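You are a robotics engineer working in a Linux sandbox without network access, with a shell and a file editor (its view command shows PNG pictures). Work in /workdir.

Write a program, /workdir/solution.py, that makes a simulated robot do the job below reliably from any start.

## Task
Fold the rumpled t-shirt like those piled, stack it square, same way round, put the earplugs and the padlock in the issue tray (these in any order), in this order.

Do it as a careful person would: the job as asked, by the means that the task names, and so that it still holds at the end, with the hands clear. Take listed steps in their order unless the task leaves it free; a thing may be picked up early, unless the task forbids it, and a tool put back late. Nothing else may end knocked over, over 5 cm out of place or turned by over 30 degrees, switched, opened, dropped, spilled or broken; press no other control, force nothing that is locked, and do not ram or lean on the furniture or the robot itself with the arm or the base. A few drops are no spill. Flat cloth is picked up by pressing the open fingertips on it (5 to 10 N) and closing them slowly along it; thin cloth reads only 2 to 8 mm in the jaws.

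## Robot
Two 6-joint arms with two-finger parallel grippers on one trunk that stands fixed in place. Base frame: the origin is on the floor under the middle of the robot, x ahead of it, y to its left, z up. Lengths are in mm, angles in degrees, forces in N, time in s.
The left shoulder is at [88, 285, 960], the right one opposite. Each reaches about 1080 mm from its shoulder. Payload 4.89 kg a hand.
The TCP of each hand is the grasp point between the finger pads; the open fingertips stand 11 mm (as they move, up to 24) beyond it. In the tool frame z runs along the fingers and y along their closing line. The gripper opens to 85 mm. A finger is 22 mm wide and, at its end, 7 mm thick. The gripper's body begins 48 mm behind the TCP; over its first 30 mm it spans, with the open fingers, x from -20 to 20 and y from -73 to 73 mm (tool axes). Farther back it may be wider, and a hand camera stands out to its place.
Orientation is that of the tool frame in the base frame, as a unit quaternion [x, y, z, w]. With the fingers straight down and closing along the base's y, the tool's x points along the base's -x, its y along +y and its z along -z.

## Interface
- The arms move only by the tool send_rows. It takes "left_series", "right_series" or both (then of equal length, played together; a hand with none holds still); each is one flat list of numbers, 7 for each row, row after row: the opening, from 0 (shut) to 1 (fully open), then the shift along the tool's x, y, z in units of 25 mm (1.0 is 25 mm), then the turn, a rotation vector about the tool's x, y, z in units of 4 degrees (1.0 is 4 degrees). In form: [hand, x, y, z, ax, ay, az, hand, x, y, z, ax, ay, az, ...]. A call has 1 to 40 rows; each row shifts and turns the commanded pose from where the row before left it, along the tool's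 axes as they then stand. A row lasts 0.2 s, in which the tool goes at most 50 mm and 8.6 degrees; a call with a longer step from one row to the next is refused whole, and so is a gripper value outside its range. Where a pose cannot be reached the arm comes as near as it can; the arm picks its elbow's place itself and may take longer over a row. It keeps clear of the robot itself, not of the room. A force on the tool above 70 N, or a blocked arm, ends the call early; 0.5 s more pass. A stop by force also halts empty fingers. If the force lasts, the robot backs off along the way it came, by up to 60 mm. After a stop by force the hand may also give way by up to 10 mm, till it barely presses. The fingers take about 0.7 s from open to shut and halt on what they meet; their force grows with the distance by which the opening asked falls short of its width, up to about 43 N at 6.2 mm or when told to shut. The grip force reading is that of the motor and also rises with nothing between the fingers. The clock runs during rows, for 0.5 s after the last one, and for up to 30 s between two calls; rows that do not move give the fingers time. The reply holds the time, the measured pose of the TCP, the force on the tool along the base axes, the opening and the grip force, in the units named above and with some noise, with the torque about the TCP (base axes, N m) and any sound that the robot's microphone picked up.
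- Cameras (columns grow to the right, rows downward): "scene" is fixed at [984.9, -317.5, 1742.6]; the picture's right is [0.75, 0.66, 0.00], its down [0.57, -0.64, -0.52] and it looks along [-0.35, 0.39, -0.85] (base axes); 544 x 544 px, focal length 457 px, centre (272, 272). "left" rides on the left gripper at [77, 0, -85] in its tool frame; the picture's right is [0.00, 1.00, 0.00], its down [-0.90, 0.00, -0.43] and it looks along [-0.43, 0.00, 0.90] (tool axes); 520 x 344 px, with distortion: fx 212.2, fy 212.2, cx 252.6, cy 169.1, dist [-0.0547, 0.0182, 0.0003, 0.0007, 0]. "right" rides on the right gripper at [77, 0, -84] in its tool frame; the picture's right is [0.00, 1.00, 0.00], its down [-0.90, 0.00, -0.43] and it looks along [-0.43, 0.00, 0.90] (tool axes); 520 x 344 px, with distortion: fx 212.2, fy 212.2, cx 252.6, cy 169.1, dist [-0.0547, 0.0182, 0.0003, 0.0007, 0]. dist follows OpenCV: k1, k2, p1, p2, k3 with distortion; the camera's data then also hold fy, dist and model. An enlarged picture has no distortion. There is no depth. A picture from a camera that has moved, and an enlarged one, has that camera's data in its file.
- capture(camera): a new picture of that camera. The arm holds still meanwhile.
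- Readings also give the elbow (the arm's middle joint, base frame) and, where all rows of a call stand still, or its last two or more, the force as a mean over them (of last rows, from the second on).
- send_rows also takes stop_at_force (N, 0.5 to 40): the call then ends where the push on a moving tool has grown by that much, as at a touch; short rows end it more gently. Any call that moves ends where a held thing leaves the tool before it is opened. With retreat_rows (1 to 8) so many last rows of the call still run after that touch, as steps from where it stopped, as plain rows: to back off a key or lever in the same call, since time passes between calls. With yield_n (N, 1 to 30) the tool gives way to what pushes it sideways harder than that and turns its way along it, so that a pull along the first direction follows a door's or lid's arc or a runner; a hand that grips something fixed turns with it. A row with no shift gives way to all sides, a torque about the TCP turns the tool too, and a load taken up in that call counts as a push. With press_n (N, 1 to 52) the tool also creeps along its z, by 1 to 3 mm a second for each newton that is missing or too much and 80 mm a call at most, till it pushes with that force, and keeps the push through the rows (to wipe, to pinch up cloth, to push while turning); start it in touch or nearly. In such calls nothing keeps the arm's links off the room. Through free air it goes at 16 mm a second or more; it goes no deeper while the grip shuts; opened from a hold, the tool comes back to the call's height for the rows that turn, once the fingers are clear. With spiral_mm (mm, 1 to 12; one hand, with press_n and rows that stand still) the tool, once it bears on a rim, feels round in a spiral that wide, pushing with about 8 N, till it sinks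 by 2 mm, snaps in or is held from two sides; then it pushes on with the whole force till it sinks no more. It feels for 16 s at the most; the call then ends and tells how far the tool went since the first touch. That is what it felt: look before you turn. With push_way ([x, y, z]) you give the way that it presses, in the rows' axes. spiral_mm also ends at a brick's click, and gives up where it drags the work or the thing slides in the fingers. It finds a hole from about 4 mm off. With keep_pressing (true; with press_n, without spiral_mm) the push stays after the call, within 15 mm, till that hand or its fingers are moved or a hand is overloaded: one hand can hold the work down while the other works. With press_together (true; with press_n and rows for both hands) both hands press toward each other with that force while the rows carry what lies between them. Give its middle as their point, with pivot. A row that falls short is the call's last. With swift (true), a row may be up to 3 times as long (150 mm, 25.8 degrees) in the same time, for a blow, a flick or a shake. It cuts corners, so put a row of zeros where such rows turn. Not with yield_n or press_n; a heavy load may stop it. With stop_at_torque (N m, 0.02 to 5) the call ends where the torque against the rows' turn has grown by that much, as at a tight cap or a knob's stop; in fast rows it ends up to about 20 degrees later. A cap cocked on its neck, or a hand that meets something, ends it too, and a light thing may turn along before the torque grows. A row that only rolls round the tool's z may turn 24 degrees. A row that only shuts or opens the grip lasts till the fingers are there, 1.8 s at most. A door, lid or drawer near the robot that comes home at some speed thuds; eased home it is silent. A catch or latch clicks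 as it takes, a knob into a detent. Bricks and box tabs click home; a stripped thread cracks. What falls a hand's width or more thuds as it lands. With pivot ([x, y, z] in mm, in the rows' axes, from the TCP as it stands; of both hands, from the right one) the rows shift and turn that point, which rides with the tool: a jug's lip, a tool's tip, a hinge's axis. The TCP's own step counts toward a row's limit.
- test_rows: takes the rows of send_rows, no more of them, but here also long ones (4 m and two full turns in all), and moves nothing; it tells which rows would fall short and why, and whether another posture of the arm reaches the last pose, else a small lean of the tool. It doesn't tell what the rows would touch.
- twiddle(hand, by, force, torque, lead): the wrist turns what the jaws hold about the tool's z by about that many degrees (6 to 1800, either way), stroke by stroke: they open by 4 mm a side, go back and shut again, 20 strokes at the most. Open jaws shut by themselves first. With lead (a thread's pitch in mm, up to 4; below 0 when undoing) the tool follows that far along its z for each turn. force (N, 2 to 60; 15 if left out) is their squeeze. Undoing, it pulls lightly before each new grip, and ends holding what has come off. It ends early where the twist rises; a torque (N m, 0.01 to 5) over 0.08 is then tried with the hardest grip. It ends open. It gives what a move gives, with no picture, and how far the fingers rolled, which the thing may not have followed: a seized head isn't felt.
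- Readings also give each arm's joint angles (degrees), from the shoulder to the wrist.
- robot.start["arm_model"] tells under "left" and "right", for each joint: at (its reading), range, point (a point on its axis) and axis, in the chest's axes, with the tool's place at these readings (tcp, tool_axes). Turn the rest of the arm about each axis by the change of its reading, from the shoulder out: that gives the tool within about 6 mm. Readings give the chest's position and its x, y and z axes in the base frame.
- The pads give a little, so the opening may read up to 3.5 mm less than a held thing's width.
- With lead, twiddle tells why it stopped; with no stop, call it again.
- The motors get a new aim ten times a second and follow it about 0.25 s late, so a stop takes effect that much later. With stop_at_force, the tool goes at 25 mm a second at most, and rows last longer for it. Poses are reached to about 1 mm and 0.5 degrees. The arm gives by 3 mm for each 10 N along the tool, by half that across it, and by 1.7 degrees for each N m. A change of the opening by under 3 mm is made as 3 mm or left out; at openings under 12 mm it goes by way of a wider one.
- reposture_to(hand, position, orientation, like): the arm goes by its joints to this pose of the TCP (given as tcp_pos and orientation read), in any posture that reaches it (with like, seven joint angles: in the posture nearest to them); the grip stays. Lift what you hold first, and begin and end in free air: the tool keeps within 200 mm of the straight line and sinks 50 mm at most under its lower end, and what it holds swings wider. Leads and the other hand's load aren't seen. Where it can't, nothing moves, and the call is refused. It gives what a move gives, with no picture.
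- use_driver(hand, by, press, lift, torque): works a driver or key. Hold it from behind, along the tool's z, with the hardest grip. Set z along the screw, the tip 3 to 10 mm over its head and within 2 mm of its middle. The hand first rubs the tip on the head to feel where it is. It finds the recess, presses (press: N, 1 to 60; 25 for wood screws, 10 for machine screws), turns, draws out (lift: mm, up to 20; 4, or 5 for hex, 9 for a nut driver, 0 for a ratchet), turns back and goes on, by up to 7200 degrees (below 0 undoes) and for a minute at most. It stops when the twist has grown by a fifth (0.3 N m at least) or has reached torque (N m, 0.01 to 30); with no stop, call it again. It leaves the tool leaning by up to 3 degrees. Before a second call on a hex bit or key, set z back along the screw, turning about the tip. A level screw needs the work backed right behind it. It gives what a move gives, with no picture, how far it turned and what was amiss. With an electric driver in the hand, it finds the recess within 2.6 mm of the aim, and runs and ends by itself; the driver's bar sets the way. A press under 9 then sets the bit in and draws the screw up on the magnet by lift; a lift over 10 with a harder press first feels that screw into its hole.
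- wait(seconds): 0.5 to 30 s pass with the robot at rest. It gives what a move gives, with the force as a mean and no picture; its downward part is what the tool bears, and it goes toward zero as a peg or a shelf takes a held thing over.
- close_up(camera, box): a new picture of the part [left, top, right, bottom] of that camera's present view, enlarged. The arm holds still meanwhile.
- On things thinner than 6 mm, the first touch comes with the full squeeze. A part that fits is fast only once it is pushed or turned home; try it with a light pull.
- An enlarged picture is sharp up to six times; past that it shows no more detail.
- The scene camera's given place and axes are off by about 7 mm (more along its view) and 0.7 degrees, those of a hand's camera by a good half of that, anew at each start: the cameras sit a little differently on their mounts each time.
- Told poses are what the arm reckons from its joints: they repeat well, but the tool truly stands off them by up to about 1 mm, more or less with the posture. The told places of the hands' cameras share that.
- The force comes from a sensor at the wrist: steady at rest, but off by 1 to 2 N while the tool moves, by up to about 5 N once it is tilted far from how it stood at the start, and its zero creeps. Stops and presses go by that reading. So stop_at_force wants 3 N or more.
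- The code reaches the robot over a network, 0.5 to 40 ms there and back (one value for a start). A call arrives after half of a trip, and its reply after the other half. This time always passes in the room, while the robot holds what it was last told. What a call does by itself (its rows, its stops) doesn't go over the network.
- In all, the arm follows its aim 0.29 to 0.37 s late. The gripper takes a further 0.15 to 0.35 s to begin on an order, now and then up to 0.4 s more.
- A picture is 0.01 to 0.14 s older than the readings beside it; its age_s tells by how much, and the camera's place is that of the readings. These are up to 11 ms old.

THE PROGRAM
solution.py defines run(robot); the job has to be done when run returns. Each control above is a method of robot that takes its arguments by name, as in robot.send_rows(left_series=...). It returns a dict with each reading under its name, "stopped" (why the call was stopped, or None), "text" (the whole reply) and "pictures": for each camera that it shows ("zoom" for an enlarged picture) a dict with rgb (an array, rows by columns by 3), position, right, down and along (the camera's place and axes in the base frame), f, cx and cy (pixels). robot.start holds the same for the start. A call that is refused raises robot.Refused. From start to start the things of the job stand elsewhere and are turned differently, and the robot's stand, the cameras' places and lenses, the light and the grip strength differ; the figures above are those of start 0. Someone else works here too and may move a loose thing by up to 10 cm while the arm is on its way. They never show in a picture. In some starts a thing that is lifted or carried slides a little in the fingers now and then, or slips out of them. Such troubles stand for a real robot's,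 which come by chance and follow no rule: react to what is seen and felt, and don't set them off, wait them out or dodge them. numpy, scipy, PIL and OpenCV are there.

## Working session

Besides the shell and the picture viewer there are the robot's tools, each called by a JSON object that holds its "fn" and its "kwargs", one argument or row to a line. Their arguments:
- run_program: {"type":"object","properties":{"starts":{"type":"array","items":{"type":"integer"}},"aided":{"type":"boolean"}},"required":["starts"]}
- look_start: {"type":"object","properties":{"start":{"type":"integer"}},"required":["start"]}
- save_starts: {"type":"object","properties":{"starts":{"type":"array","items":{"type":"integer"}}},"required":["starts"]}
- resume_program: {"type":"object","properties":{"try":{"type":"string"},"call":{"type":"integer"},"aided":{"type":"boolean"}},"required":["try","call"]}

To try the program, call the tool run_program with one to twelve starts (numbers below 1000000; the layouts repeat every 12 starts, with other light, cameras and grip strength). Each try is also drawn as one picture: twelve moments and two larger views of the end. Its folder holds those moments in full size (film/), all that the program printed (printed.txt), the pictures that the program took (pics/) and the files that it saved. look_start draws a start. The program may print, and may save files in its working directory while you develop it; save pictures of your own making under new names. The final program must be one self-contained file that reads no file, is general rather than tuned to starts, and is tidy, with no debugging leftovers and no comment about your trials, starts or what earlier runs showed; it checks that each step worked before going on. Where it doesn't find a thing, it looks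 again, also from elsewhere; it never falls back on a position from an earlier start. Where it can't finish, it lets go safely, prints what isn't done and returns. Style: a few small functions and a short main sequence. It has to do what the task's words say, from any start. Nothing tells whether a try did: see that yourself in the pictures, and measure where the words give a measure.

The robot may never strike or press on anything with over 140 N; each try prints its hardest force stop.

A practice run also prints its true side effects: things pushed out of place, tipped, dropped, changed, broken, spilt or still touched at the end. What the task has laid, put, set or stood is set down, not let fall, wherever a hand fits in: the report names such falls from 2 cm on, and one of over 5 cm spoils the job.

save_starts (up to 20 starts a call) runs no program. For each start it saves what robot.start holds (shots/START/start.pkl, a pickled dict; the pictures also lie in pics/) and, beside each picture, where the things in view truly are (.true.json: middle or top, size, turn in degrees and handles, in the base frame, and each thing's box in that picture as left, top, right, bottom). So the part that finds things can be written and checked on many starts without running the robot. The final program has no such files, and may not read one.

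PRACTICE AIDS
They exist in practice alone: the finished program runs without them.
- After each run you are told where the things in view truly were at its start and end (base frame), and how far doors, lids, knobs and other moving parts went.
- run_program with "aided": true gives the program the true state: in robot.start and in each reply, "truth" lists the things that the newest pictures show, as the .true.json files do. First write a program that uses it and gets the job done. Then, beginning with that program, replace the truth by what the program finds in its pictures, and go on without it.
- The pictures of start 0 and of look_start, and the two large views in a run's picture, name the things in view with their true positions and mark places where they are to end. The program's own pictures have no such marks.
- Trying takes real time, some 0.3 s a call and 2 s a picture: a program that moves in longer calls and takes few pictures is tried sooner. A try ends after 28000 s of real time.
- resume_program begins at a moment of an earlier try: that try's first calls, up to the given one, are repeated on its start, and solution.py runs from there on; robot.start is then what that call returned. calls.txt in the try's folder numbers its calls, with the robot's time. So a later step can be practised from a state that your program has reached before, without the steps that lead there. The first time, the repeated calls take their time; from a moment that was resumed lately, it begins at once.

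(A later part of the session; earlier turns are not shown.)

```bash
cd /workdir && cat src/e_shirt.py
```

```text
# ---------------------------------------------------------------- the shirt

CLOTH = TABLE + 4  # height of fingertips that rest on the cloth
COLLAR = 415  # y of the collar while the shirt is folded
WIDTH = 264  # between the two long folds, halfway along
TAPER = 1.9  # degrees by which they close toward the hem, so that the upper half hides the lower


def clear_table(bench):
    """Makes room for the spread shirt."""
    park_items(bench)
    if bench.tray.corners()[:, 1].min() < bench.hem + 660:
        slide_tray(bench, bench.tray._replace(centre=vec(bench.tray.centre[0], bench.hem + 755), yaw=0))
    too_far = bench.pile.corners()[:, 1].max() - max(bench.end + 235, bench.hem - 260)
    if too_far > 18:
        drag_pile(bench, bench.pile.centre - vec(0, too_far))


def pick_up(bench):
    """Takes the heap by a shoulder, then by the hem's corner on that side, and lets it hang between the hands."""
    arms = bench.arms
    heap = long_axis(bench.shirt(TABLE + 22, 330, -200))
    note(arms, f"heap {heap}")  #dev
    arms.pinch({"left": (heap.at(195, -70), heap.yaw, 0)}, 0.55, above=38)
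    arms.go(35, left=[Pose(vec(heap.at(196, -84), TABLE + 147)), Pose(vec(heap.at(249, -119), TABLE + 260), aim(heap.yaw))])
    arms.check_hold(["left"])
    corner = heap.at(113, 126)
    yaw = heading("right", corner)
    arms.go(right=Pose(vec(corner + vec(20, -20), TABLE + 160), aim(yaw)))
    cloth = coloured(mosaic([arms.capture("right")], TABLE + 3), "orange")
    points = GRID[ndimage.binary_opening(cloth, iterations=2) & (np.linalg.norm(GRID - corner, axis=2) < 120)]
    if not len(points):
        raise Failed("the hem's corner cannot be seen")
    corner = points[np.argmax(points @ way(heap.yaw + 50))]
    note(arms, f"corner ({corner} local {heap.local(corner)})"); truth('lifted')  #dev
    arms.pinch({"right": (heap._replace(centre=corner).at(-12, -21), yaw, 0)}, 0.45)
    arms.shift(35, right=vec(0, 0, 100))
    line = Box(heap.at(-100, -25), heap.yaw + 10, 0, 0)
    arms.go(40, 6, **{hand: Pose(vec(line.at(258 * side), TABLE + 600), aim(line.yaw - 90, 45)) for hand, side in SIDES.items()})
    return arms.stretch()


def spread(bench):
    """Lays the shirt face up, collar to the left, its near side hanging over the table's edge."""
    arms, span = bench.arms, pick_up(bench)
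    snap(arms); truth('hang')  #dev
    path = [(1000, 590, 60, 0), (1045, 505, 60, 0), (min(940, bench.front + 320), 420, 50, 0),
            (bench.front - 20, 105, 30, 0), (bench.front - 65, 70, 25, 0), (bench.front - 65, -15, 25, 15)]
    arms.go(32, 5, **{hand: [Pose(vec(x, y - slack * SIDES[hand], TABLE + z), aim(0, tilt)) for x, z, tilt, slack in path]
                      for hand, y in zip(HANDS, (bench.hem + span, bench.hem))})
    note(arms, "laid")  #dev
    arms.check_hold()
    arms.release(rise=140)


def unroll_shoulders(bench):
    """Where the shoulders lie rolled under, draws the shirt toward its hem, which rolls them out."""
    for enough in (645, 645, 600):
        mask = bench.shirt(right=-230)
        snap(bench.arms); truth('laid')  #dev
        seam, along = far_edge(mask, Y[mask].min() + 60, Y[mask].max() - 290)
        hem, top = ends(mask, seam + 190 * way(angle(along) + 90), along)
        note(bench.arms, f"length ({size(top - hem):.0f} {hem} {top})")  #dev
        if size(top - hem) > enough:
            return
        room, pull = Y[mask].min() - bench.pile.corners()[:, 1].max() - 15, 2 * (675 - size(top - hem))
        back = vec(0, min(pull - room, 130) if room < 70 else 0)
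        if back.any():
            bench.arms.drag({"left": top - 45 * along, "right": hem + 130 * along + vec(60, 0)}, back, TABLE + 15, 5)
        bench.arms.drag({"left": top + back - 190 * along, "right": hem + back + 75 * along + vec(60, 0)},
                        vec(0, -min(pull, room + back[1])), TABLE + 5, 5)
    raise Failed("the shoulders stay rolled under")


def pinch_line(bench, mask, point, direction, slide=0):
    """Pinches the cloth at both ends of a line that runs to the left; returns the two places."""
    low, high = ends(mask, point, direction)
    places, shift = {"left": high - 24 * direction, "right": low + 36 * direction}, slide * way(angle(direction) - 90)
    note(bench.arms, f"line ({high} {low} {size(high - low):.0f})")  #dev
    bench.arms.pinch({hand: (place, angle(direction), 0) for hand, place in places.items()}, slide=shift, least=2.95, inward=16)
    return {hand: bench.arms.tip(hand)[:2] - shift for hand in HANDS}


def tuck_far_side(bench):
    """Hangs the shirt from its far fold line and lays it again, so that the far side ends underneath."""
    arms, mask = bench.arms, bench.shirt(left=280, right=-230)
    snap(arms); truth('spread')  #dev
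    hem, top = Y[mask].min(), Y[mask].max()
    hem_corner, armpit = (X[mask & (Y > y) & (Y < y + 50)].max() for y in (hem + 30, top - 330))
    low, high = vec(hem_corner - 117, hem + 30), vec(armpit - 156 + 0.7 * (armpit - hem_corner), top - 30)
    seam, along = far_edge(mask, Y[mask].min() + 60, Y[mask].max() - 290)  #dev
    note(arms, f"seam ({seam} {angle(along):.1f}) tip {X[mask].max()} armpit {armpit} corner {hem_corner}")  #dev
    places = pinch_line(bench, mask, low, way(angle(high - low)))
    ys = {"left": COLLAR, "right": COLLAR + 20 - size(places["left"] - places["right"])}
    arms.go(35, 6, **{hand: [Pose(arms.at(hand) + vec(0, 0, 60)), Pose(vec(bench.front - 70, y, TABLE + 460), aim(90))] for hand, y in ys.items()})
    ys["right"] = ys["left"] - arms.stretch()
    snap(arms); truth('hang2')  #dev
    path = [(-70, 238), (30, 88), (200, 38), (289, 14)]
    arms.go(30, 3, True, **{hand: [Pose(vec(bench.front + x, y, TABLE + z)) for x, z in path] for hand, y in ys.items()})
    note(arms, "laid2")  #dev
    arms.check_hold()
    arms.release()


def carry(arms, places, direction, path, **turns):
    """Moves both holds along a path of (mm along the direction, height); left= or right= turns that hand."""
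    arms.go(25, 3, True, **{hand: [Pose(vec(places[hand] + mm * direction, CLOTH + height), turns.get(hand)) for mm, height in path] for hand in HANDS})
    note(arms, "carried")  #dev
    arms.check_hold()


def tuck_near_side(bench):
    """Draws the near side up onto the table and lays its fold line back over it."""
    arms, mask = bench.arms, bench.shirt()
    snap(arms); truth('fold1')  #dev
    fold, along = far_edge(mask, Y[mask].min() + 60, Y[mask].max() - 80)
    note(arms, f"far fold ({fold} {angle(along):.1f})")  #dev
    away = way(angle(along) - 90)
    expect("the cloth beyond the far fold", ((GRID[mask] - fold) @ away).max(), -5, 50)
    middle = fold + ((Y[mask].min() + Y[mask].max()) / 2 - fold[1]) / along[1] * along - WIDTH * away
    places = pinch_line(bench, mask, middle, way(angle(along) + TAPER), 18)
    carry(arms, places, away, [(50, 53), (202, 196)])
    gain = arms.stretch(21) - size(places["left"] - places["right"])
    places = {hand: place + SIDES[hand] * gain / 2 * along for hand, place in places.items()}
    carry(arms, places, away, [(30, 43), (-4, 14), (6, 9)])
    arms.release()


def pinch_across(arms, cloth, along, far_hand, slide=0, least=2.8):
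    """Pinches all layers inside both sides of the folded cloth, so far along from its middle; returns the two places."""
    places = {hand: cloth.at(along, (cloth.width / 2 - 30) * (-1 if hand == far_hand else 1)) for hand in HANDS}
    arms.pinch({hand: (places[hand], cloth.yaw - 90 - 20 * SIDES[hand], 15 if hand == far_hand else 35) for hand in HANDS},
               slide=slide * way(cloth.yaw), above=42, again=1, least=least)
    return places


def tuck_lower_half(bench):
    """Lifts the strip at its cross fold and lays it back over the lower half."""
    arms, mask = bench.arms, bench.shirt(TABLE + 8)
    snap(arms); truth('fold2')  #dev
    strip = bench.folded = strip_of(mask)
    note(arms, f"strip {strip}")  #dev
    expect("the width with both sides folded in", strip.width, 235, 320)
    expect("the shirt's length", strip.length, 590, 730)
    places = pinch_across(arms, strip, strip.length / 2 - 378, "left", 18)
    carry(arms, places, way(strip.yaw), [(50, 53), (105, 105), (280, 105)], right=tilting(20, strip.yaw) * arms.pose["right"].turn)
    snap(arms); truth('hang3')  #dev
    carry(arms, places, way(strip.yaw), [(63, 105), (10, 45), (-40, 18)])
    arms.release()


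def fetch_pile(bench):
    """Brings the pile up to the fold of the shirt, turned the same way."""
    mask = bench.shirt(TABLE + 12, 330, -100)
    snap(bench.arms, 'left', (60, 0, 400, 300)); snap(bench.arms); truth('packet')  #dev
    packet = bench.folded = spanning(mask, bench.folded)
    note(bench.arms, f"packet {packet}")  #dev
    expect("the folded shirt's length", packet.length, 325, 420)
    drag_pile(bench, vec(bench.front + 295, Y[mask].min() - 100 - bench.pile.width / 2))
    truth('staged', 'pile', 'pile0')  #dev
    goal = bench.pile._replace(centre=packet.at(-packet.length / 2 - 26 - bench.pile.length / 2), yaw=packet.yaw)
    turn_pile(bench, goal._replace(centre=goal.at(0, -2), yaw=goal.yaw - 2.5), 6)  # it turns a little farther than the hands
    seen = bench.see_pile(packet.local(GRID)[..., 0] < -packet.length / 2 - 5)
    truth('turned', 'pile', 'pile0'); note(bench.arms, f"goal {goal}")  #dev
    if size(seen.centre - goal.centre) < 18 and abs(seen.yaw - goal.yaw) < 6:
        bench.pile = goal  # the hands place it more exactly than the camera sees it


def stack(bench):
    """Draws the folded shirt onto the pile, fold first."""
    arms, packet, pile = bench.arms, bench.folded, bench.pile
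    places = pinch_across(arms, packet, 18 - packet.length / 2, "right", least=1.7)
    half = size(places["left"] - places["right"]) / 2 + 2
    start = packet._replace(centre=(places["left"] + places["right"]) / 2)
    path = [(start, -10, 58), (pile, pile.length / 2 - 60, 72), (pile, 65 - pile.length / 2, 72), (pile, 12 - pile.length / 2, 59)]
    turns = {"left": tilting(20, -90) * arms.pose["left"].turn, "right": aim(packet.yaw - 70, 15)}
    arms.go(18, 3, True, **{hand: [Pose(vec(box.at(along, side * half), CLOTH + height), turns[hand]) for box, along, height in path]
                            for hand, side in SIDES.items()})
    note(arms, "slid")  #dev
    arms.check_hold()
    arms.release()
    bench.pile_edge = TABLE + 50


def check_stack(bench):
    """Makes sure that the shirt covers the pile and no more."""
    pile, seen = bench.pile, bench.see_pile()
    bench.pile = pile
    snap(bench.arms, 'right', (90, 0, 430, 344)); truth('stacked', 'shirt', 'pile', 'pile0')  #dev
    expect("the stack's length", seen.length, pile.length - 25, pile.length + 50)
    expect("the stack's width", seen.width, pile.width - 25, pile.width + 50)


def return_pile(bench):
    """Turns the pile back as near its place as both hands reach and pushes it the rest of the way."""
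    home = bench.pile_home._replace(centre=np.maximum(bench.pile_home.centre, (bench.front + 290, -np.inf)))
    if abs(bench.pile.yaw - home.yaw) > 20:
        turn_pile(bench, home._replace(centre=np.minimum(home.at(0, max(0, -250 - home.centre[1])), (965, np.inf))), 11, 14)
    push_pile(bench, home.centre)
    snap(bench.arms, 'right', (90, 0, 430, 344)); truth('home', 'shirt', 'pile', 'pile0')  #dev


def clear_hands(bench):
    bench.arms.look()


# ---------------------------------------------------------------- the job

def run(robot):
    try:
        bench = Bench(Arms(robot))
    except Failed as trouble:
        print(f"Nothing is done: {trouble}")
        return
    note(bench.arms, f"bench ({bench.front} {bench.end} {bench.hem}) {bench.pile}")  #dev
    parts = {"folding and stacking the shirt": (clear_table, spread, unroll_shoulders, tuck_far_side, tuck_near_side,
                                                tuck_lower_half, park_items, fetch_pile, stack, check_stack),
             "putting the pile back": (return_pile,),
             "putting the earplugs and the padlock in the tray": (fill_tray,),
             "taking the hands clear": (clear_hands,)}
    for part, steps in parts.items():
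        try:
            for step in steps:
                note(bench.arms, f"== ({step.__name__})")  #dev
                tried(2, step, bench)
        except (Failed, robot.Refused) as trouble:
            print(f"Not done: {part}: {trouble}")
```

```bash
cd /workdir && cat src/z_dev.py; cat /tmp/g.py; ls runs/028_start141/ runs/028_start141/pics | head -120; cat runs/028_start141/log.txt | cut -c1-260 | head -120
```

```text
import time, traceback
T0=time.time(); THINGS={}; CALLS=[0]
np.set_printoptions(precision=0,suppress=True,linewidth=200)
def log(*a):
    with open('log.txt','a') as f: print(*a,file=f)
def note_reply(rep,options={}):
    CALLS[0]+=1
    for t in rep.get('truth') or []:
        if 'centre' not in t: continue
        n=t['name']; THINGS['shirt' if 'rumpled' in n or 'own_corners' in t else ('pile' if t['centre'][2]>760 else 'pile0') if 'folded' in n else 'tray' if 'tray' in n else n]=t
    if rep.get('stopped') and 'as was asked' not in rep['stopped']: log('  stopped:',rep['stopped'][:160])
    extra=[l[:220] for l in rep.get('text','').split('\n') if l and not l.startswith(('left_','right_','chest','time','stopped','stops so far','truth')) and 'joints allow' not in l]
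    if options is not None and extra and 'pictures' in rep and not rep['pictures'] and len(extra)<6: log('  text:',extra)
def note(arms,tag):
    L=arms.reply; i=lambda v:np.round(v).astype(int).tolist()
    import re
    tag=re.sub(r'(\d\.\d)\d+',r'\1',tag.replace('array','').replace('np.float64','').replace('Box',''))
    log(f"#{CALLS[0]} t={L['time']} w={time.time()-T0:.0f} {tag}",*([] if '(' in tag else [f"| {h[0]} {i(L[h+'_tcp_pos'])} F{i(L[h+'_contact_force'])} w{L[h+'_gripper_width']} g{L[h+'_gripper_force']}" for h in HANDS]))
def truth(tag,*names):
    i=lambda v:np.round(v).astype(int).tolist()
    for n in names or ('shirt',):
        t=THINGS.get(n)
        if t is None: continue
        if n=='shirt': log('   ',tag,'own',i(t['own_corners']),'neck',i(t['neck']),'open',t['lies_open'],'top',t['top_z'],*(['corners',i(t['corners'])] if tag in ('packet','stacked','home','end') else []))
        else: log('   ',tag,n,i(t['centre']),t['yaw'])
def snap(arms,camera='scene',box=None):
    note_reply(arms.robot.close_up(camera=camera,box=[float(b) for b in box]) if box else arms.robot.capture(camera=camera),None)
CENT={0:(859,139),1:(867,0),2:(821,0),3:(771,103),4:(777,-17),5:(726,194),6:(846,115),7:(792,136),8:(728,80),9:(886,98),10:(855,205),11:(774,-9)}
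LAYOUT=[0]
def variant(*options,by=1): return options[(LAYOUT[0]//by)%len(options)]
def skeleton(hand,p,R):
    s=1 if hand=='left' else -1; root=np.array([60,420*s,960.]); f=R.apply([0,0,1]); c=np.asarray(p,float)-242*f; w=c-root
    sw=np.arctan2(w[1],w[0])+s*np.arcsin(134/np.hypot(w[0],w[1])); n=np.array([-np.sin(sw),np.cos(sw),0]); u=np.array([np.cos(sw),np.sin(sw),0])
    l=np.cross(f,n); l/=np.linalg.norm(l); w2=c-100*l; w1=w2+s*127*n
    a,b=(w1-root)@u,(w1-root)[2]; d=min(np.hypot(a,b),816.9)
    t=np.arctan2(b,a)+np.arccos((425**2+d*d-392**2)/(2*425*d)); e=root+425*(np.cos(t)*u+[0,0,np.sin(t)])
    T=lambda *v:p+R.apply(v)
    return {'upper':(root-s*138*n,e-s*138*n,60),'elbow':(e-s*138*n,e+s*10*n,60),'fore':(e-s*7*n,w1,42),'w1':(w1+s*10*n,w2,42),'w2':(w2-50*l,c,42),'hand':(c-45*f,T(0,0,-100),42),
            'body':(T(0,-35,-70),T(0,35,-70),30),'fing':(T(0,0,-50),T(0,0,10),18),'cam':(T(40,0,-110),T(77,0,-90),22)},np.hypot(a,b)
def clearance(pl,Rl,pr,Rr):
    A,_=skeleton('left',pl,Rl); B,_=skeleton('right',pr,Rr); t=np.linspace(0,1,25)[:,None]
    best=(1e9,'')
    for i,(a,b,r) in A.items():
        P=a+t*(b-a)
        for j,(c,d,q) in B.items():
            v=d-c; k=np.clip((P-c)@v/(v@v),0,1)[:,None]; m=np.linalg.norm(P-c-k*v,axis=1).min()-r-q
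            if m<best[0]: best=(m,i+'/'+j)
    return best
_play=Arms.play
def play(self,paths,**o):
    n=max(map(len,paths.values())); P={h:paths.get(h) or [self.pose[h]]*n for h in HANDS}
    c=min((clearance(l.point,l.turn,r.point,r.turn)+(tuple(np.round(l.point)),tuple(np.round(r.point))) for l,r in list(zip(P['left'],P['right']))[::-2]))
    if c[0]<35: log(f'  CLOSE {c[0]:.0f} {c[1]}',np.array(c[2]),np.array(c[3]))
    return _play(self,paths,**o)
Arms.play=play
_run=run
def run(robot):
    note_reply(robot.start,None)
    if 'shirt' in THINGS: LAYOUT[0]=min(CENT,key=lambda k:np.hypot(*(np.array(CENT[k])-THINGS['shirt']['centre'][:2])))
    log('layout',LAYOUT[0])
    try: _run(robot)
    except Exception: log(traceback.format_exc()); print('error')
    truth('end',*THINGS)
import sys; sys.path.insert(0,'/workdir/dev')
from dry import *
G,r,st=setup(0,12); globals().update({k:G[k] for k in 'Box vec way tilting aim leaned SIDES HANDS TABLE Pose clearance skeleton np'.split()})
fr=[622,670,620,576,570,572,618,618,572,676,672,570]
H=[(936,-362,8),(944,-511,0),(931,-486,-8),(925,-392,4),(897,-508,11),(860,-294,-2),(975,-398,-3),(922,-350,2),(897,-380,-1),(976,-377,6),(1062,-270,2),(916,-507,13)]
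for f,h in zip(fr,H):
  out=''
  for tilt in (0,14):
    home=Box(np.maximum(vec(h[:2]),(f+290,-1e9)),h[2],0,0); goal=np.minimum(home.at(0,max(0,-250-home.centre[1])),(965,1e9)); start=vec(f+178,-195)
    c=[];s=[];inw=[]
    for share in np.linspace(0,1,20):
        box=Box(start+(share,share**3)*(goal-start),90+share*(h[2]-90),0,0); P={}
        for hand in HANDS:
            ducking = 22 * max(0, way(box.yaw)[1]) ** 2 * (hand == "left")
            point = vec(box.at(-28, SIDES[hand] * 154), TABLE + 33)
            turn = leaned(hand,point,tilting(ducking, -90) * aim(box.yaw - 90, tilt, box.yaw - 90 * SIDES[hand])); P[hand]=(point,turn)
            s.append(skeleton(hand,point,turn)[1]); inw.append(np.degrees(np.arcsin(turn.apply([0,0,1])[:2]@way(box.yaw-90*SIDES[hand]))))
        c.append(clearance(*P['left'],*P['right']))
    inw=np.array(inw).reshape(-1,2)
    out+=f" | clear {min(c)[0]:.0f} {min(c)[1]} stretch {max(s):.0f} inward {inw[0].round()} {inw[-1].round()}"
  print(f,out)
runs/028_start141/:
calls.txt
film
film.png
log.txt
pics
printed.txt
solution.py

runs/028_start141/pics:
000_left.json
000_left.png
000_right.json
000_right.png
000_scene.json
000_scene.png
002_left.json
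002_left.png
003_right.json
003_right.png
005_left.json
005_left.png
006_right.json
006_right.png
009_left.json
009_left.png
010_right.json
010_right.png
012_left.json
012_left.png
013_right.json
013_right.png
015_left.json
015_left.png
016_right.json
016_right.png
019_left.json
019_left.png
020_right.json
020_right.png
022_left.json
022_left.png
023_right.json
023_right.png
025_right.json
025_right.png
028_right.json
028_right.png
040_left.json
040_left.png
041_right.json
041_right.png
043_left.json
043_left.png
044_right.json
044_right.png
046_right.json
046_right.png
049_right.json
049_right.png
061_left.json
061_left.png
062_right.json
062_right.png
072_left.json
072_left.png
073_right.json
073_right.png
076_left.json
076_left.png
077_right.json
077_right.png
084_left.json
084_left.png
085_right.json
085_right.png
087_left.json
087_left.png
088_right.json
088_right.png
096_right.json
096_right.png
105_scene.json
105_scene.png
111_left.json
111_left.png
112_right.json
112_right.png
113_scene.json
113_scene.png
121_left.json
121_left.png
122_right.json
122_right.png
123_scene.json
123_scene.png
135_left.json
135_left.png
136_right.json
136_right.png
137_scene.json
137_scene.png
151_left.json
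151_left.png
152_right.json
152_right.png
153_scene.json
153_scene.png
165_left.json
165_left.png
166_right.json
166_right.png
167_scene.json
167_scene.png
178_left.json
178_left.png
179_right.json
179_right.png
180_scene.json
180_scene.png
layout 9
#10 t=5.6 w=10 bench (668.0 -648.0 -160.0) (centre=([ 976., -382.]), yaw=8.9, length=362.3, width=294.2)
#10 t=5.6 w=10 == (clear_table)
#24 t=16.9 w=27 padlock (centre=([ 722., -429.]), yaw=-82.8, length=51.8, width=50.8) seen (centre=([ 726., -431.]), yaw=-82.8, length=52.8, width=46.9)
#26 t=18.3 w=30 padlock (centre=([ 726., -431.]), yaw=-82.8, length=52.8, width=46.9) seen (centre=([ 725., -429.]), yaw=-82.8, length=48.3, width=46.6)
#29 t=23.8 w=35 gripped | l [690, 330, 1255] F[0, 0, 0] w85.0 g0.1 | r [726, -425, 767] F[0, 0, 0] w40.2 g20.0
#31 t=30.4 w=43 set down | l [690, 330, 1255] F[0, 0, 0] w85.0 g0.1 | r [707, -551, 767] F[0, 0, 0] w40.2 g19.4
#41 t=40.8 w=56 earplugs (centre=([ 722., -283.]), yaw=-72.8, length=70.5, width=51.5) seen (centre=([ 726., -281.]), yaw=-73.3, length=70.3, width=47.5)
#43 t=42.0 w=58 earplugs (centre=([ 726., -281.]), yaw=-73.3, length=70.3, width=47.5) seen (centre=([ 725., -281.]), yaw=-73.3, length=71.3, width=47.2)
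#46 t=47.4 w=63 gripped | l [689, 330, 1255] F[0, 0, 0] w85.0 g0.1 | r [725, -280, 767] F[1, 0, 0] w39.4 g20.3
#48 t=54.3 w=71 set down | l [689, 330, 1255] F[0, 0, 0] w85.0 g0.0 | r [706, -480, 768] F[1, 0, 1] w39.4 g20.2
#53 t=59.8 w=78 tray (centre=([891., 445.]), yaw=-22.3, length=216.9, width=161.3) goal (centre=([891., 595.]), yaw=0, length=216.2, width=160.5)
#56 t=66.7 w=88 tray gripped | l [920, 513, 777] F[1, 0, 0] w2.7 g15.9 | r [688, -330, 1255] F[0, 0, 0] w84.6 g0.1
#62 t=74.6 w=103 tray (centre=([889., 596.]), yaw=0.0, length=216.0, width=158.0) goal (centre=([891., 595.]), yaw=0, length=216.2, width=160.5)
#65 t=76.8 w=107 pile (centre=([ 976., -382.]), yaw=9.4, length=361.7, width=294.9)
#68 t=85.9 w=120 dragged | l [691, 380, 1256] F[0, 0, 0] w85.0 g0.0 | r [932, -591, 787] F[1, 6, 9] w85.4 g1.3
#71 t=89.3 w=127 pile (centre=([ 975., -579.]), yaw=9.7, length=362.1, width=292.3)
#71 t=89.3 w=127 == (spread)
#74 t=92.3 w=131 heap (centre=([886., 114.]), yaw=76.6, length=0, width=0)
#76 t=98.3 w=158 touch | l [993, 278, 771] F[2, -1, 2] w46.8 g0.8 | r [688, -200, 1256] F[0, -1, 0] w85.0 g0.0
#77 t=101.0 w=194 shut | l [994, 279, 770] F[0, -3, 6] w4.7 g19.5 | r [688, -200, 1256] F[0, 0, 0] w84.6 g0.2
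#80 t=107.5 w=282 corner ([796. 262.] local [124. 122.])
    lifted own [[793, 264, 742], [902, 82, 756], [865, 196, 741], [1091, 336, 878]] neck [981, 313, 806] open 0.25 top 997.0
#82 t=112.2 w=334 touch | l [1059, 329, 996] F[0, -1, 0] w4.7 g19.8 | r [805, 240, 768] F[-1, 0, 1] w37.8 g0.1
#83 t=114.6 w=362 shut | l [1059, 329, 996] F[0, 0, 0] w4.7 g19.4 | r [807, 242, 769] F[-1, -2, 7] w2.7 g19.6
#86 t=123.0 w=466 taut | l [902, 279, 1336] F[1, -6, 0] w5.1 g19.9 | r [873, -262, 1334] F[1, 5, 1] w3.1 g20.0
    hang own [[888, -260, 1310], [877, -250, 849], [925, 261, 785], [921, 294, 1228]] neck [874, 201, 1145] open 0.09 top 1335.0
#88 t=131.4 w=568 laid | l [602, 375, 727] F[1, -3, 1] w4.7 g19.5 | r [604, -149, 724] F[1, 2, 1] w2.7 g19.6
#90 t=134.8 w=605 == (unroll_shoulders)
    laid own [[663, -132, 592], [1002, -158, 742], [1062, 375, 741], [646, 350, 468]] neck [722, 295, 742] open 0.58 top 778.0
#94 t=137.5 w=612 length (537 [ 820. -152.] [801. 385.])
#98 t=149.4 w=687 dragged | l [809, -35, 753] F[1, 2, 5] w86.2 g0.5 | r [877, -308, 753] F[1, 3, 5] w86.2 g0.1
    laid own [[665, -357, 591], [1003, -379, 742], [1060, 188, 750], [649, 130, 466]] neck [724, 87, 742] open 0.59 top 781.0
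#102 t=153.1 w=711 length (555 [ 816. -382.] [798. 172.])
#106 t=164.5 w=794 dragged | l [801, 258, 753] F[0, -2, 5] w85.0 g0.8 | r [872, -124, 753] F[0, -2, 5] w86.2 g0.1
#110 t=173.4 w=865 dragged | l [805, -20, 753] F[1, 2, 6] w86.6 g1.5 | r [873, -310, 753] F[1, 2, 6] w86.2 g0.7
    laid own [[669, -382, 595], [1007, -375, 742], [1037, 190, 746], [655, 103, 440]] neck [708, 78, 742] open 0.58 top 776.0
#114 t=177.3 w=886 length (561 [ 820. -391.] [773. 168.])
#118 t=188.8 w=960 dragged | l [777, 253, 753] F[0, -3, 5] w85.4 g1.0 | r [870, -133, 753] F[0, -3, 5] w86.2 g0.8
#122 t=197.5 w=1028 dragged | l [790, -8, 752] F[1, 2, 6] w86.6 g1.6 | r [874, -302, 753] F[0, 3, 6] w86.2 g0.4
#122 t=197.5 w=1028 FAILED unroll_shoulders: the shoulders stay rolled under | l [790, -8, 752] F[1, 2, 6] w86.6 g1.6 | r [874, -302, 753] F[0, 3, 6] w86.2 g0.4
    laid own [[670, -383, 596], [1008, -360, 742], [1020, 206, 744], [658, 100, 424]] neck [696, 88, 743] open 0.57 top 779.0
#128 t=203.5 w=1063 length (562 [ 823. -383.] [753. 175.])
#132 t=214.9 w=1155 dragged | l [756, 258, 753] F[1, -3, 4] w85.0 g0.7 | r [868, -125, 754] F[1, -3, 5] w86.2 g0.1
#136 t=223.7 w=1224 dragged | l [777, -3, 753] F[1, 2, 4] w86.2 g1.6 | r [873, -297, 753] F[1, 2, 6] w86.6 g0.8
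    laid own [[672, -389, 597], [1009, -347, 742], [998, 218, 743], [661, 84, 405]] neck [684, 87, 744] open 0.55 top 773.0
#140 t=227.4 w=1246 length (565 [ 827. -377.] [730. 180.])
#144 t=238.8 w=1320 dragged | l [739, 265, 753] F[0, -3, 4] w85.0 g1.0 | r [866, -120, 753] F[0, -3, 5] w86.2 g0.4
#148 t=247.5 w=1384 dragged | l [764, 0, 752] F[0, 2, 6] w87.0 g1.4 | r [874, -294, 753] F[0, 2, 5] w86.2 g0.9
    laid own [[675, -393, 597], [1007, -335, 748], [980, 229, 742], [661, 75, 389]] neck [669, 91, 742] open 0.54 top 772.0
#152 t=251.2 w=1401 length (568 [ 829. -369.] [710. 186.])
#156 t=262.8 w=1477 dragged | l [721, 272, 753] F[0, -3, 5] w85.0 g1.0 | r [863, -113, 754] F[0, -2, 5] w85.4 g0.0
#160 t=271.6 w=1544 dragged | l [751, 7, 753] F[0, 1, 4] w86.2 g0.8 | r [873, -288, 753] F[0, 2, 5] w86.2 g0.8
#160 t=271.6 w=1544 FAILED unroll_shoulders: the shoulders stay rolled under | l [751, 7, 753] F[0, 1, 4] w86.2 g0.8 | r [873, -288, 753] F[0, 2, 5] w86.2 g0.8
#162 t=274.2 w=1564 == (return_pile)
#165 t=277.5 w=1572 pile (centre=([ 975., -580.]), yaw=9.7, length=361.4, width=291.4)
    back own [[678, -396, 597], [1002, -325, 751], [963, 237, 742], [663, 69, 375]] neck [668, 109, 731] open 0.53 top 769.0
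    back pile [977, -575, 769] -81.0
    back pile0 [993, -572, 749] -84.0
#167 t=285.4 w=1579 push touch | l [691, 381, 1252] F[1, -1, 0] w85.0 g0.0 | r [991, -759, 750] F[1, 0, 1] w60.5 g0.1
  stopped: stopped in row 12 (right hand): the force on the tool passed its limit at 91 N (the readings are from after the stop); the commanded pose is now the measured on
#169 t=289.4 w=1584 FAILED return_pile: stopped in row 12 (right hand): the force on the tool passed its limit at 91 N (the readings are from after the stop); the commanded pose is now the measured one
#177 t=298.7 w=1596 pile (centre=([ 963., -496.]), yaw=14.0, length=362.4, width=296.9)
    back own [[678, -396, 597], [1002, -325, 751], [963, 237, 742], [663, 69, 375]] neck [668, 109, 731] open 0.53 top 769.0
    back pile [963, -492, 769] -77.0
    back pile0 [978, -495, 749] -79.0
#179 t=306.6 w=1603 push touch | l [689, 500, 1256] F[0, 0, 0] w85.0 g0.1 | r [963, -683, 750] F[0, 0, 0] w61.2 g0.1
  stopped: stopped in row 7 (right hand): the force on the tool passed its limit at 91 N (the readings are from after the stop); the commanded pose is now the measured one
#181 t=309.3 w=1606 FAILED return_pile: stopped in row 7 (right hand): the force on the tool passed its limit at 91 N (the readings are from after the stop); the commanded pose is now the measured one
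#183 t=312.3 w=1610 == (fill_tray)
#186 t=316.7 w=1616 tray (centre=([890., 598.]), yaw=0.0, length=217.9, width=157.9) goal (centre=([788.,  10.]), yaw=0, length=216.2, width=160.5)
#189 t=323.5 w=1622 tray gripped | l [891, 671, 777] F[1, -1, 0] w2.7 g15.9 | r [698, -330, 1262] F[1, 1, 0] w85.0 g0.2
#195 t=334.6 w=1703 tray (centre=([785.,  12.]), yaw=0.0, length=208.0, width=158.0) goal (centre=([788.,  10.]), yaw=0, length=216.2, width=160.5)
#206 t=342.3 w=1714 earplugs (centre=([ 705., -481.]), yaw=0.0, length=68.0, width=52.0) seen (centre=([ 705., -482.]), yaw=0.0, length=68.0, width=46.0)
#208 t=343.6 w=1715 earplugs (centre=([ 705., -482.]), yaw=0.0, length=68.0, width=46.0) seen (centre=([ 704., -482.]), yaw=0.0, length=70.0, width=46.0)
#211 t=348.7 w=1720 gripped | l [690, 330, 1255] F[1, -1, 0] w85.0 g0.0 | r [705, -481, 767] F[1, 0, 0] w39.4 g19.9
#213 t=355.6 w=1728 set down | l [690, 330, 1255] F[1, 0, 0] w85.0 g0.0 | r [830, 12, 771] F[1, 0, 0] w39.4 g19.2
#232 t=376.1 w=1753 padlock (centre=([ 703., -552.]), yaw=180.0, length=54.0, width=48.0) seen (centre=([ 702., -552.]), yaw=180.0, length=46.0, width=46.0)
#234 t=377.4 w=1755 padlock (centre=([ 702., -552.]), yaw=180.0, length=46.0, width=46.0) seen (centre=([ 702., -552.]), yaw=180.0, length=46.0, width=46.0)
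#237 t=382.8 w=1760 gripped | l [690, 330, 1254] F[0, -1, 0] w85.0 g0.1 | r [701, -552, 767] F[1, 0, 0] w40.2 g19.8
#239 t=389.9 w=1769 set down | l [690, 330, 1254] F[0, -1, 0] w85.0 g0.0 | r [737, 12, 771] F[1, 0, 1] w40.2 g19.6
#250 t=401.1 w=1782 tray (centre=([785.,  12.]), yaw=0.0, length=207.9, width=157.9) goal (centre=([891., 445.]), yaw=-21.8, length=216.2, width=160.5)
#253 t=407.8 w=1788 tray gripped | l [787, 84, 777] F[0, -1, 0] w3.1 g15.9 | r [690, -330, 1255] F[0, 1, 0] w85.0 g0.1
#259 t=417.9 w=1800 tray (centre=([893., 443.]), yaw=-21.8, length=216.2, width=158.7) goal (centre=([891., 445.]), yaw=-21.8, length=216.2, width=160.5)
#259 t=417.9 w=1800 == (clear_hands)
    end own [[687, -513, 18], [412, -518, 2], [343, -127, 15], [735, -232, 1]] neck [641, -62, 42] open 0.45 top 73.0 corners [[639, -5, 27], [326, -144, 5], [386, -521, 2], [686, -519, 6]]
    end earplugs [936, 428, 755] -111.0
    end padlock [843, 448, 754] 159.0
    end tray [897, 441, 757] -112.0
    end pile [961, -481, 769] -76.0
    end pile0 [976, -484, 749] -78.0
```

```bash
cd /workdir && cat runs/028_start143/log.txt | cut -c1-260 | head -70; cat dev/st.py
```

```text
layout 11
#10 t=5.5 w=16 bench (576.0 -754.0 -190.0) (centre=([ 920., -514.]), yaw=13.0, length=358.7, width=289.3)
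#10 t=5.5 w=16 == (clear_table)
#24 t=14.2 w=30 padlock (centre=([ 640., -481.]), yaw=266.9, length=48.0, width=30.5) seen (centre=([ 639., -491.]), yaw=253.3, length=45.1, width=45.1)
#26 t=15.4 w=33 padlock (centre=([ 639., -491.]), yaw=253.3, length=45.1, width=45.1) seen (centre=([ 639., -494.]), yaw=251.5, length=47.5, width=44.3)
#29 t=20.8 w=39 gripped | l [690, 330, 1254] F[0, 0, 0] w85.2 g0.1 | r [638, -496, 767] F[0, 0, 0] w40.0 g31.7
#31 t=26.8 w=45 set down | l [690, 330, 1254] F[0, 0, 0] w85.2 g0.0 | r [613, -558, 767] F[0, 0, 0] w40.0 g31.2
#41 t=37.0 w=60 earplugs (centre=([ 657., -250.]), yaw=-65.5, length=67.5, width=48.1) seen (centre=([ 655., -244.]), yaw=-63.4, length=69.0, width=45.8)
#43 t=38.1 w=62 earplugs (centre=([ 655., -244.]), yaw=-63.4, length=69.0, width=45.8) seen (centre=([ 655., -245.]), yaw=-65.5, length=69.0, width=45.6)
#46 t=43.0 w=67 gripped | l [690, 330, 1255] F[0, 0, 0] w85.2 g0.1 | r [658, -244, 767] F[0, 0, 0] w39.2 g31.9
#48 t=49.9 w=76 set down | l [690, 330, 1255] F[0, 0, 0] w85.2 g0.0 | r [617, -480, 767] F[1, 0, 1] w39.2 g31.8
#53 t=55.2 w=83 tray (centre=([723., 380.]), yaw=33.1, length=205.5, width=156.7) goal (centre=([724., 565.]), yaw=0, length=205.0, width=158.9)
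#56 t=61.6 w=88 tray gripped | l [684, 442, 778] F[1, 0, 1] w2.8 g27.4 | r [690, -327, 1254] F[0, 0, 0] w84.8 g0.0
#62 t=69.0 w=97 tray (centre=([727., 559.]), yaw=0.0, length=204.0, width=156.0) goal (centre=([724., 565.]), yaw=0, length=205.0, width=158.9)
#65 t=71.0 w=100 pile (centre=([ 922., -514.]), yaw=13.6, length=360.0, width=291.4)
#68 t=78.6 w=110 dragged | l [691, 380, 1255] F[0, 0, 1] w85.2 g0.1 | r [891, -634, 787] F[1, 6, 10] w86.0 g2.8
#71 t=81.7 w=115 pile (centre=([ 921., -612.]), yaw=13.8, length=359.2, width=290.1)
#74 t=88.2 w=122 dragged | l [689, 381, 1254] F[0, 0, 0] w85.2 g0.1 | r [893, -636, 787] F[0, 5, 9] w86.0 g2.9
#77 t=91.5 w=128 pile (centre=([ 920., -626.]), yaw=14.0, length=358.5, width=289.6)
#77 t=91.5 w=128 == (spread)
#80 t=94.3 w=132 heap (centre=([776.,   3.]), yaw=99.1, length=0, width=0)
#82 t=100.4 w=155 touch | l [816, 206, 765] F[0, 0, 2] w46.8 g0.4 | r [692, -200, 1255] F[0, 0, 0] w84.8 g0.0
#83 t=103.4 w=199 shut | l [815, 206, 768] F[0, 0, 7] w4.8 g31.9 | r [691, -200, 1255] F[0, 0, 0] w84.8 g0.0
#86 t=109.1 w=270 corner ([634. 100.] local [119. 125.])
    lifted own [[627, 105, 742], [799, -16, 757], [716, 69, 741], [845, 309, 884]] neck [793, 228, 804] open 0.26 top 1002.0
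#88 t=112.4 w=304 touch | l [854, 268, 996] F[0, -1, -1] w4.4 g31.7 | r [657, 93, 766] F[-1, 0, 2] w38.8 g0.2
#89 t=118.0 w=367 shut | l [854, 268, 996] F[0, -1, -1] w4.4 g31.2 | r [658, 93, 767] F[1, 1, 7] w2.4 g6.4
#90 t=125.9 w=451 again | l [854, 268, 996] F[0, -1, -1] w4.4 g31.8 | r [658, 93, 768] F[1, -1, 1] w2.4 g6.2
#91 t=132.1 w=507 again | l [854, 268, 996] F[0, -1, -1] w4.4 g31.7 | r [658, 93, 768] F[0, 0, 2] w2.4 g6.6
#92 t=138.3 w=567 again | l [854, 268, 996] F[0, -1, 0] w4.4 g31.6 | r [657, 93, 767] F[1, -1, 2] w2.4 g5.6
  stopped: stopped in row 7 (right hand): the held thing left the tool; the commanded pose is now the measured one
#95 t=146.4 w=680 taut | l [727, 176, 1336] F[2, -1, 1] w4.4 g32.0 | r [911, -358, 1334] F[0, 0, 0] w0.4 g0.1
#95 t=146.4 w=680 FAILED spread: the right hand holds nothing | l [727, 176, 1336] F[2, -1, 1] w4.4 g32.0 | r [911, -358, 1334] F[0, 0, 0] w0.4 g0.1
#102 t=158.4 w=882 heap (centre=([768., 157.]), yaw=160.3, length=0, width=0)
#104 t=166.8 w=890 touch | l [610, 289, 762] F[0, 0, 1] w46.4 g0.1 | r [690, -200, 1254] F[0, 0, 0] w85.2 g0.2
#105 t=169.0 w=892 shut | l [609, 290, 764] F[-1, 0, 6] w0.0 g26.0 | r [690, -200, 1255] F[0, 0, 0] w85.2 g0.0
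#109 t=175.6 w=898 touch | l [610, 289, 759] F[0, 0, 1] w60.0 g0.1 | r [690, -200, 1254] F[0, 0, 0] w85.2 g0.1
  stopped: stopped in row 1 (left hand): the held thing left the tool; the commanded pose is now the measured one
#111 t=178.2 w=900 shut | l [609, 290, 764] F[-5, 2, 16] w0.0 g25.8 | r [689, -200, 1255] F[0, 0, 0] w85.2 g0.0
#115 t=185.4 w=906 touch | l [610, 289, 756] F[0, 0, 1] w72.0 g0.4 | r [690, -200, 1254] F[0, 0, 0] w85.2 g0.0
  stopped: stopped in row 1 (left hand): the held thing left the tool; the commanded pose is now the measured one
#117 t=188.2 w=909 shut | l [610, 289, 764] F[-7, -2, 24] w0.0 g25.7 | r [689, -200, 1255] F[0, 0, -1] w85.2 g0.0
#117 t=188.2 w=909 FAILED spread: the left hand holds nothing | l [610, 289, 764] F[-7, -2, 24] w0.0 g25.7 | r [689, -200, 1255] F[0, 0, -1] w85.2 g0.0
#119 t=191.4 w=912 == (return_pile)
#122 t=196.3 w=919 pile (centre=([ 920., -627.]), yaw=14.0, length=359.9, width=289.6)
    back own [[846, 195, 741], [738, 61, 762], [792, 162, 742], [827, 263, 777]] neck [847, 173, 748] open 0.11 top 852.0
    back pile [915, -620, 768] -76.0
    back pile0 [931, -620, 749] -79.0
#124 t=203.9 w=926 push touch | l [690, 382, 1246] F[0, 0, 0] w85.2 g0.0 | r [942, -805, 749] F[0, 0, 0] w60.4 g0.0
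  stopped: stopped in row 8 (right hand): the force on the tool passed its limit at 92 N (the readings are from after the stop); the commanded pose is now the measured one
#126 t=207.1 w=929 FAILED return_pile: stopped in row 8 (right hand): the force on the tool passed its limit at 92 N (the readings are from after the stop); the commanded pose is now the measured one
#131 t=213.5 w=941 pile (centre=([ 913., -599.]), yaw=16.6, length=360.3, width=291.4)
    back own [[846, 195, 741], [738, 61, 762], [792, 162, 742], [827, 263, 777]] neck [847, 173, 748] open 0.11 top 852.0
    back pile [907, -593, 769] -74.0
    back pile0 [923, -595, 749] -76.0
#133 t=221.1 w=948 push touch | l [690, 381, 1254] F[0, 0, 0] w85.2 g0.2 | r [924, -783, 750] F[0, 0, 0] w60.4 g0.1
  stopped: stopped in row 7 (right hand): the force on the tool passed its limit at 102 N (the readings are from after the stop); the commanded pose is now the measured on
#135 t=223.7 w=951 FAILED return_pile: stopped in row 7 (right hand): the force on the tool passed its limit at 102 N (the readings are from after the stop); the commanded pose is now the measured one
#137 t=226.9 w=954 == (fill_tray)
#140 t=231.1 w=959 tray (centre=([727., 559.]), yaw=0.0, length=203.9, width=155.9) goal (centre=([696.,  10.]), yaw=0, length=205.0, width=158.9)
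#143 t=237.5 w=966 tray gripped | l [728, 631, 777] F[1, 0, 2] w2.8 g26.7 | r [701, -333, 1263] F[0, 0, 0] w85.2 g0.1
#149 t=247.6 w=1029 tray (centre=([698.,   7.]), yaw=2.2, length=206.7, width=154.7) goal (centre=([696.,  10.]), yaw=0, length=205.0, width=158.9)
#160 t=254.7 w=1040 earplugs (centre=([ 621., -479.]), yaw=0.0, length=64.0, width=48.0) seen (centre=([ 618., -485.]), yaw=0.0, length=66.0, width=44.0)
#162 t=255.9 w=1042 earplugs (centre=([ 618., -485.]), yaw=0.0, length=66.0, width=44.0) seen (centre=([ 616., -485.]), yaw=0.0, length=66.0, width=44.0)
#165 t=260.8 w=1047 gripped | l [690, 330, 1254] F[0, 0, 0] w85.2 g0.1 | r [618, -484, 766] F[0, 0, 0] w39.2 g31.5
#167 t=266.4 w=1116 set down | l [690, 330, 1254] F[0, 0, 1] w85.2 g0.0 | r [745, 10, 806] F[-1, -1, 2] w39.2 g31.2
#184 t=283.1 w=1173 tray (centre=([705.,  83.]), yaw=17.5, length=203.8, width=154.9) goal (centre=([724., 381.]), yaw=33.1, length=205.0, width=158.9)
#187 t=289.3 w=1186 tray gripped | l [683, 153, 778] F[0, 0, 0] w2.8 g27.1 | r [691, -330, 1255] F[-1, 0, 0] w85.2 g0.0
#193 t=297.9 w=1220 tray (centre=([729., 375.]), yaw=33.0, length=204.4, width=156.5) goal (centre=([724., 381.]), yaw=33.1, length=205.0, width=158.9)
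#193 t=297.9 w=1220 FAILED fill_tray: the earplugs cannot be seen | l [692, 382, 1256] F[0, 0, 0] w84.8 g0.0 | r [690, -330, 1255] F[0, 0, 0] w85.2 g0.1
import sys,glob,os,re; sys.path.insert(0,'/workdir/dev')
from vis import *
# usage: st.py run stages cols scale [starts] [x0,x1,y0,y1] : top view at the look that precedes the k-th scene picture; stage = name in the log
run=sys.argv[1]; stages=sys.argv[2].split(','); cols=int(sys.argv[3]); s=float(sys.argv[4])
only=[int(i) for i in sys.argv[5].split(',')] if len(sys.argv)>5 and sys.argv[5]!='-' else None
a=(*([int(v) for v in sys.argv[6].split(',')] if len(sys.argv)>6 else (540,1140,-420,520)),s)
Z={'stacked':790,'home':790,'packet':755,'fold2':750}
ims=[]
for d in sorted(glob.glob(f'/workdir/runs/{run}_*'),key=lambda p:int(re.findall(r'\d+',p)[-1])):
    if only and int(re.findall(r'\d+',d)[-1]) not in only: continue
    fs=sorted(glob.glob(d+'/pics/*.png'),key=lambda f:int(os.path.basename(f).split('_')[0]))
    prs=[(f,g) for f,g in zip(fs,fs[1:]) if f.endswith('left.png') and g.endswith('right.png') and not os.path.basename(f).startswith('000')]
    L=open(d+'/log.txt').read().split('\n'); row=[]
    for st in stages:
        name,_,nth=st.partition(':')
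        hits=[i for i,l in enumerate(L) if l.strip().startswith(name+' own')]
        if len(hits)<=int(nth or 0): row.append(np.zeros((10,10,3),np.uint8)); continue
        n=next((int(l[1:].split()[0]) for l in L[hits[int(nth or 0)]:] if l.startswith('#')),9999)
        k=sum(1 for l in open(d+'/calls.txt') if l.split()[0].isdigit() and int(l.split()[0])<n and ('capture' in l or 'close_up' in l))
        taken=[f for f in fs if not os.path.basename(f).startswith('000')][:k]
        f,g=[p for p in prs if p[1] in taken][-1]
        P,Q=load(f),load(g); z=Z.get(name,744)
        A,B=ortho(P,z,*a),ortho(Q,z,*a)
        c=max(0,int((a[3]-(P['position'][1]+Q['position'][1])/2)/s)); A[:,c:]=B[:,c:]
        im=grid(A,*a); cv2.putText(im,os.path.basename(d)[9:]+' '+name,(30,30),0,.6,(255,255,255),2); row.append(im)
    if any(len(r)>10 for r in row): ims+=row
sheet(ims,cols,'/workdir/pics/t.png',1)
```

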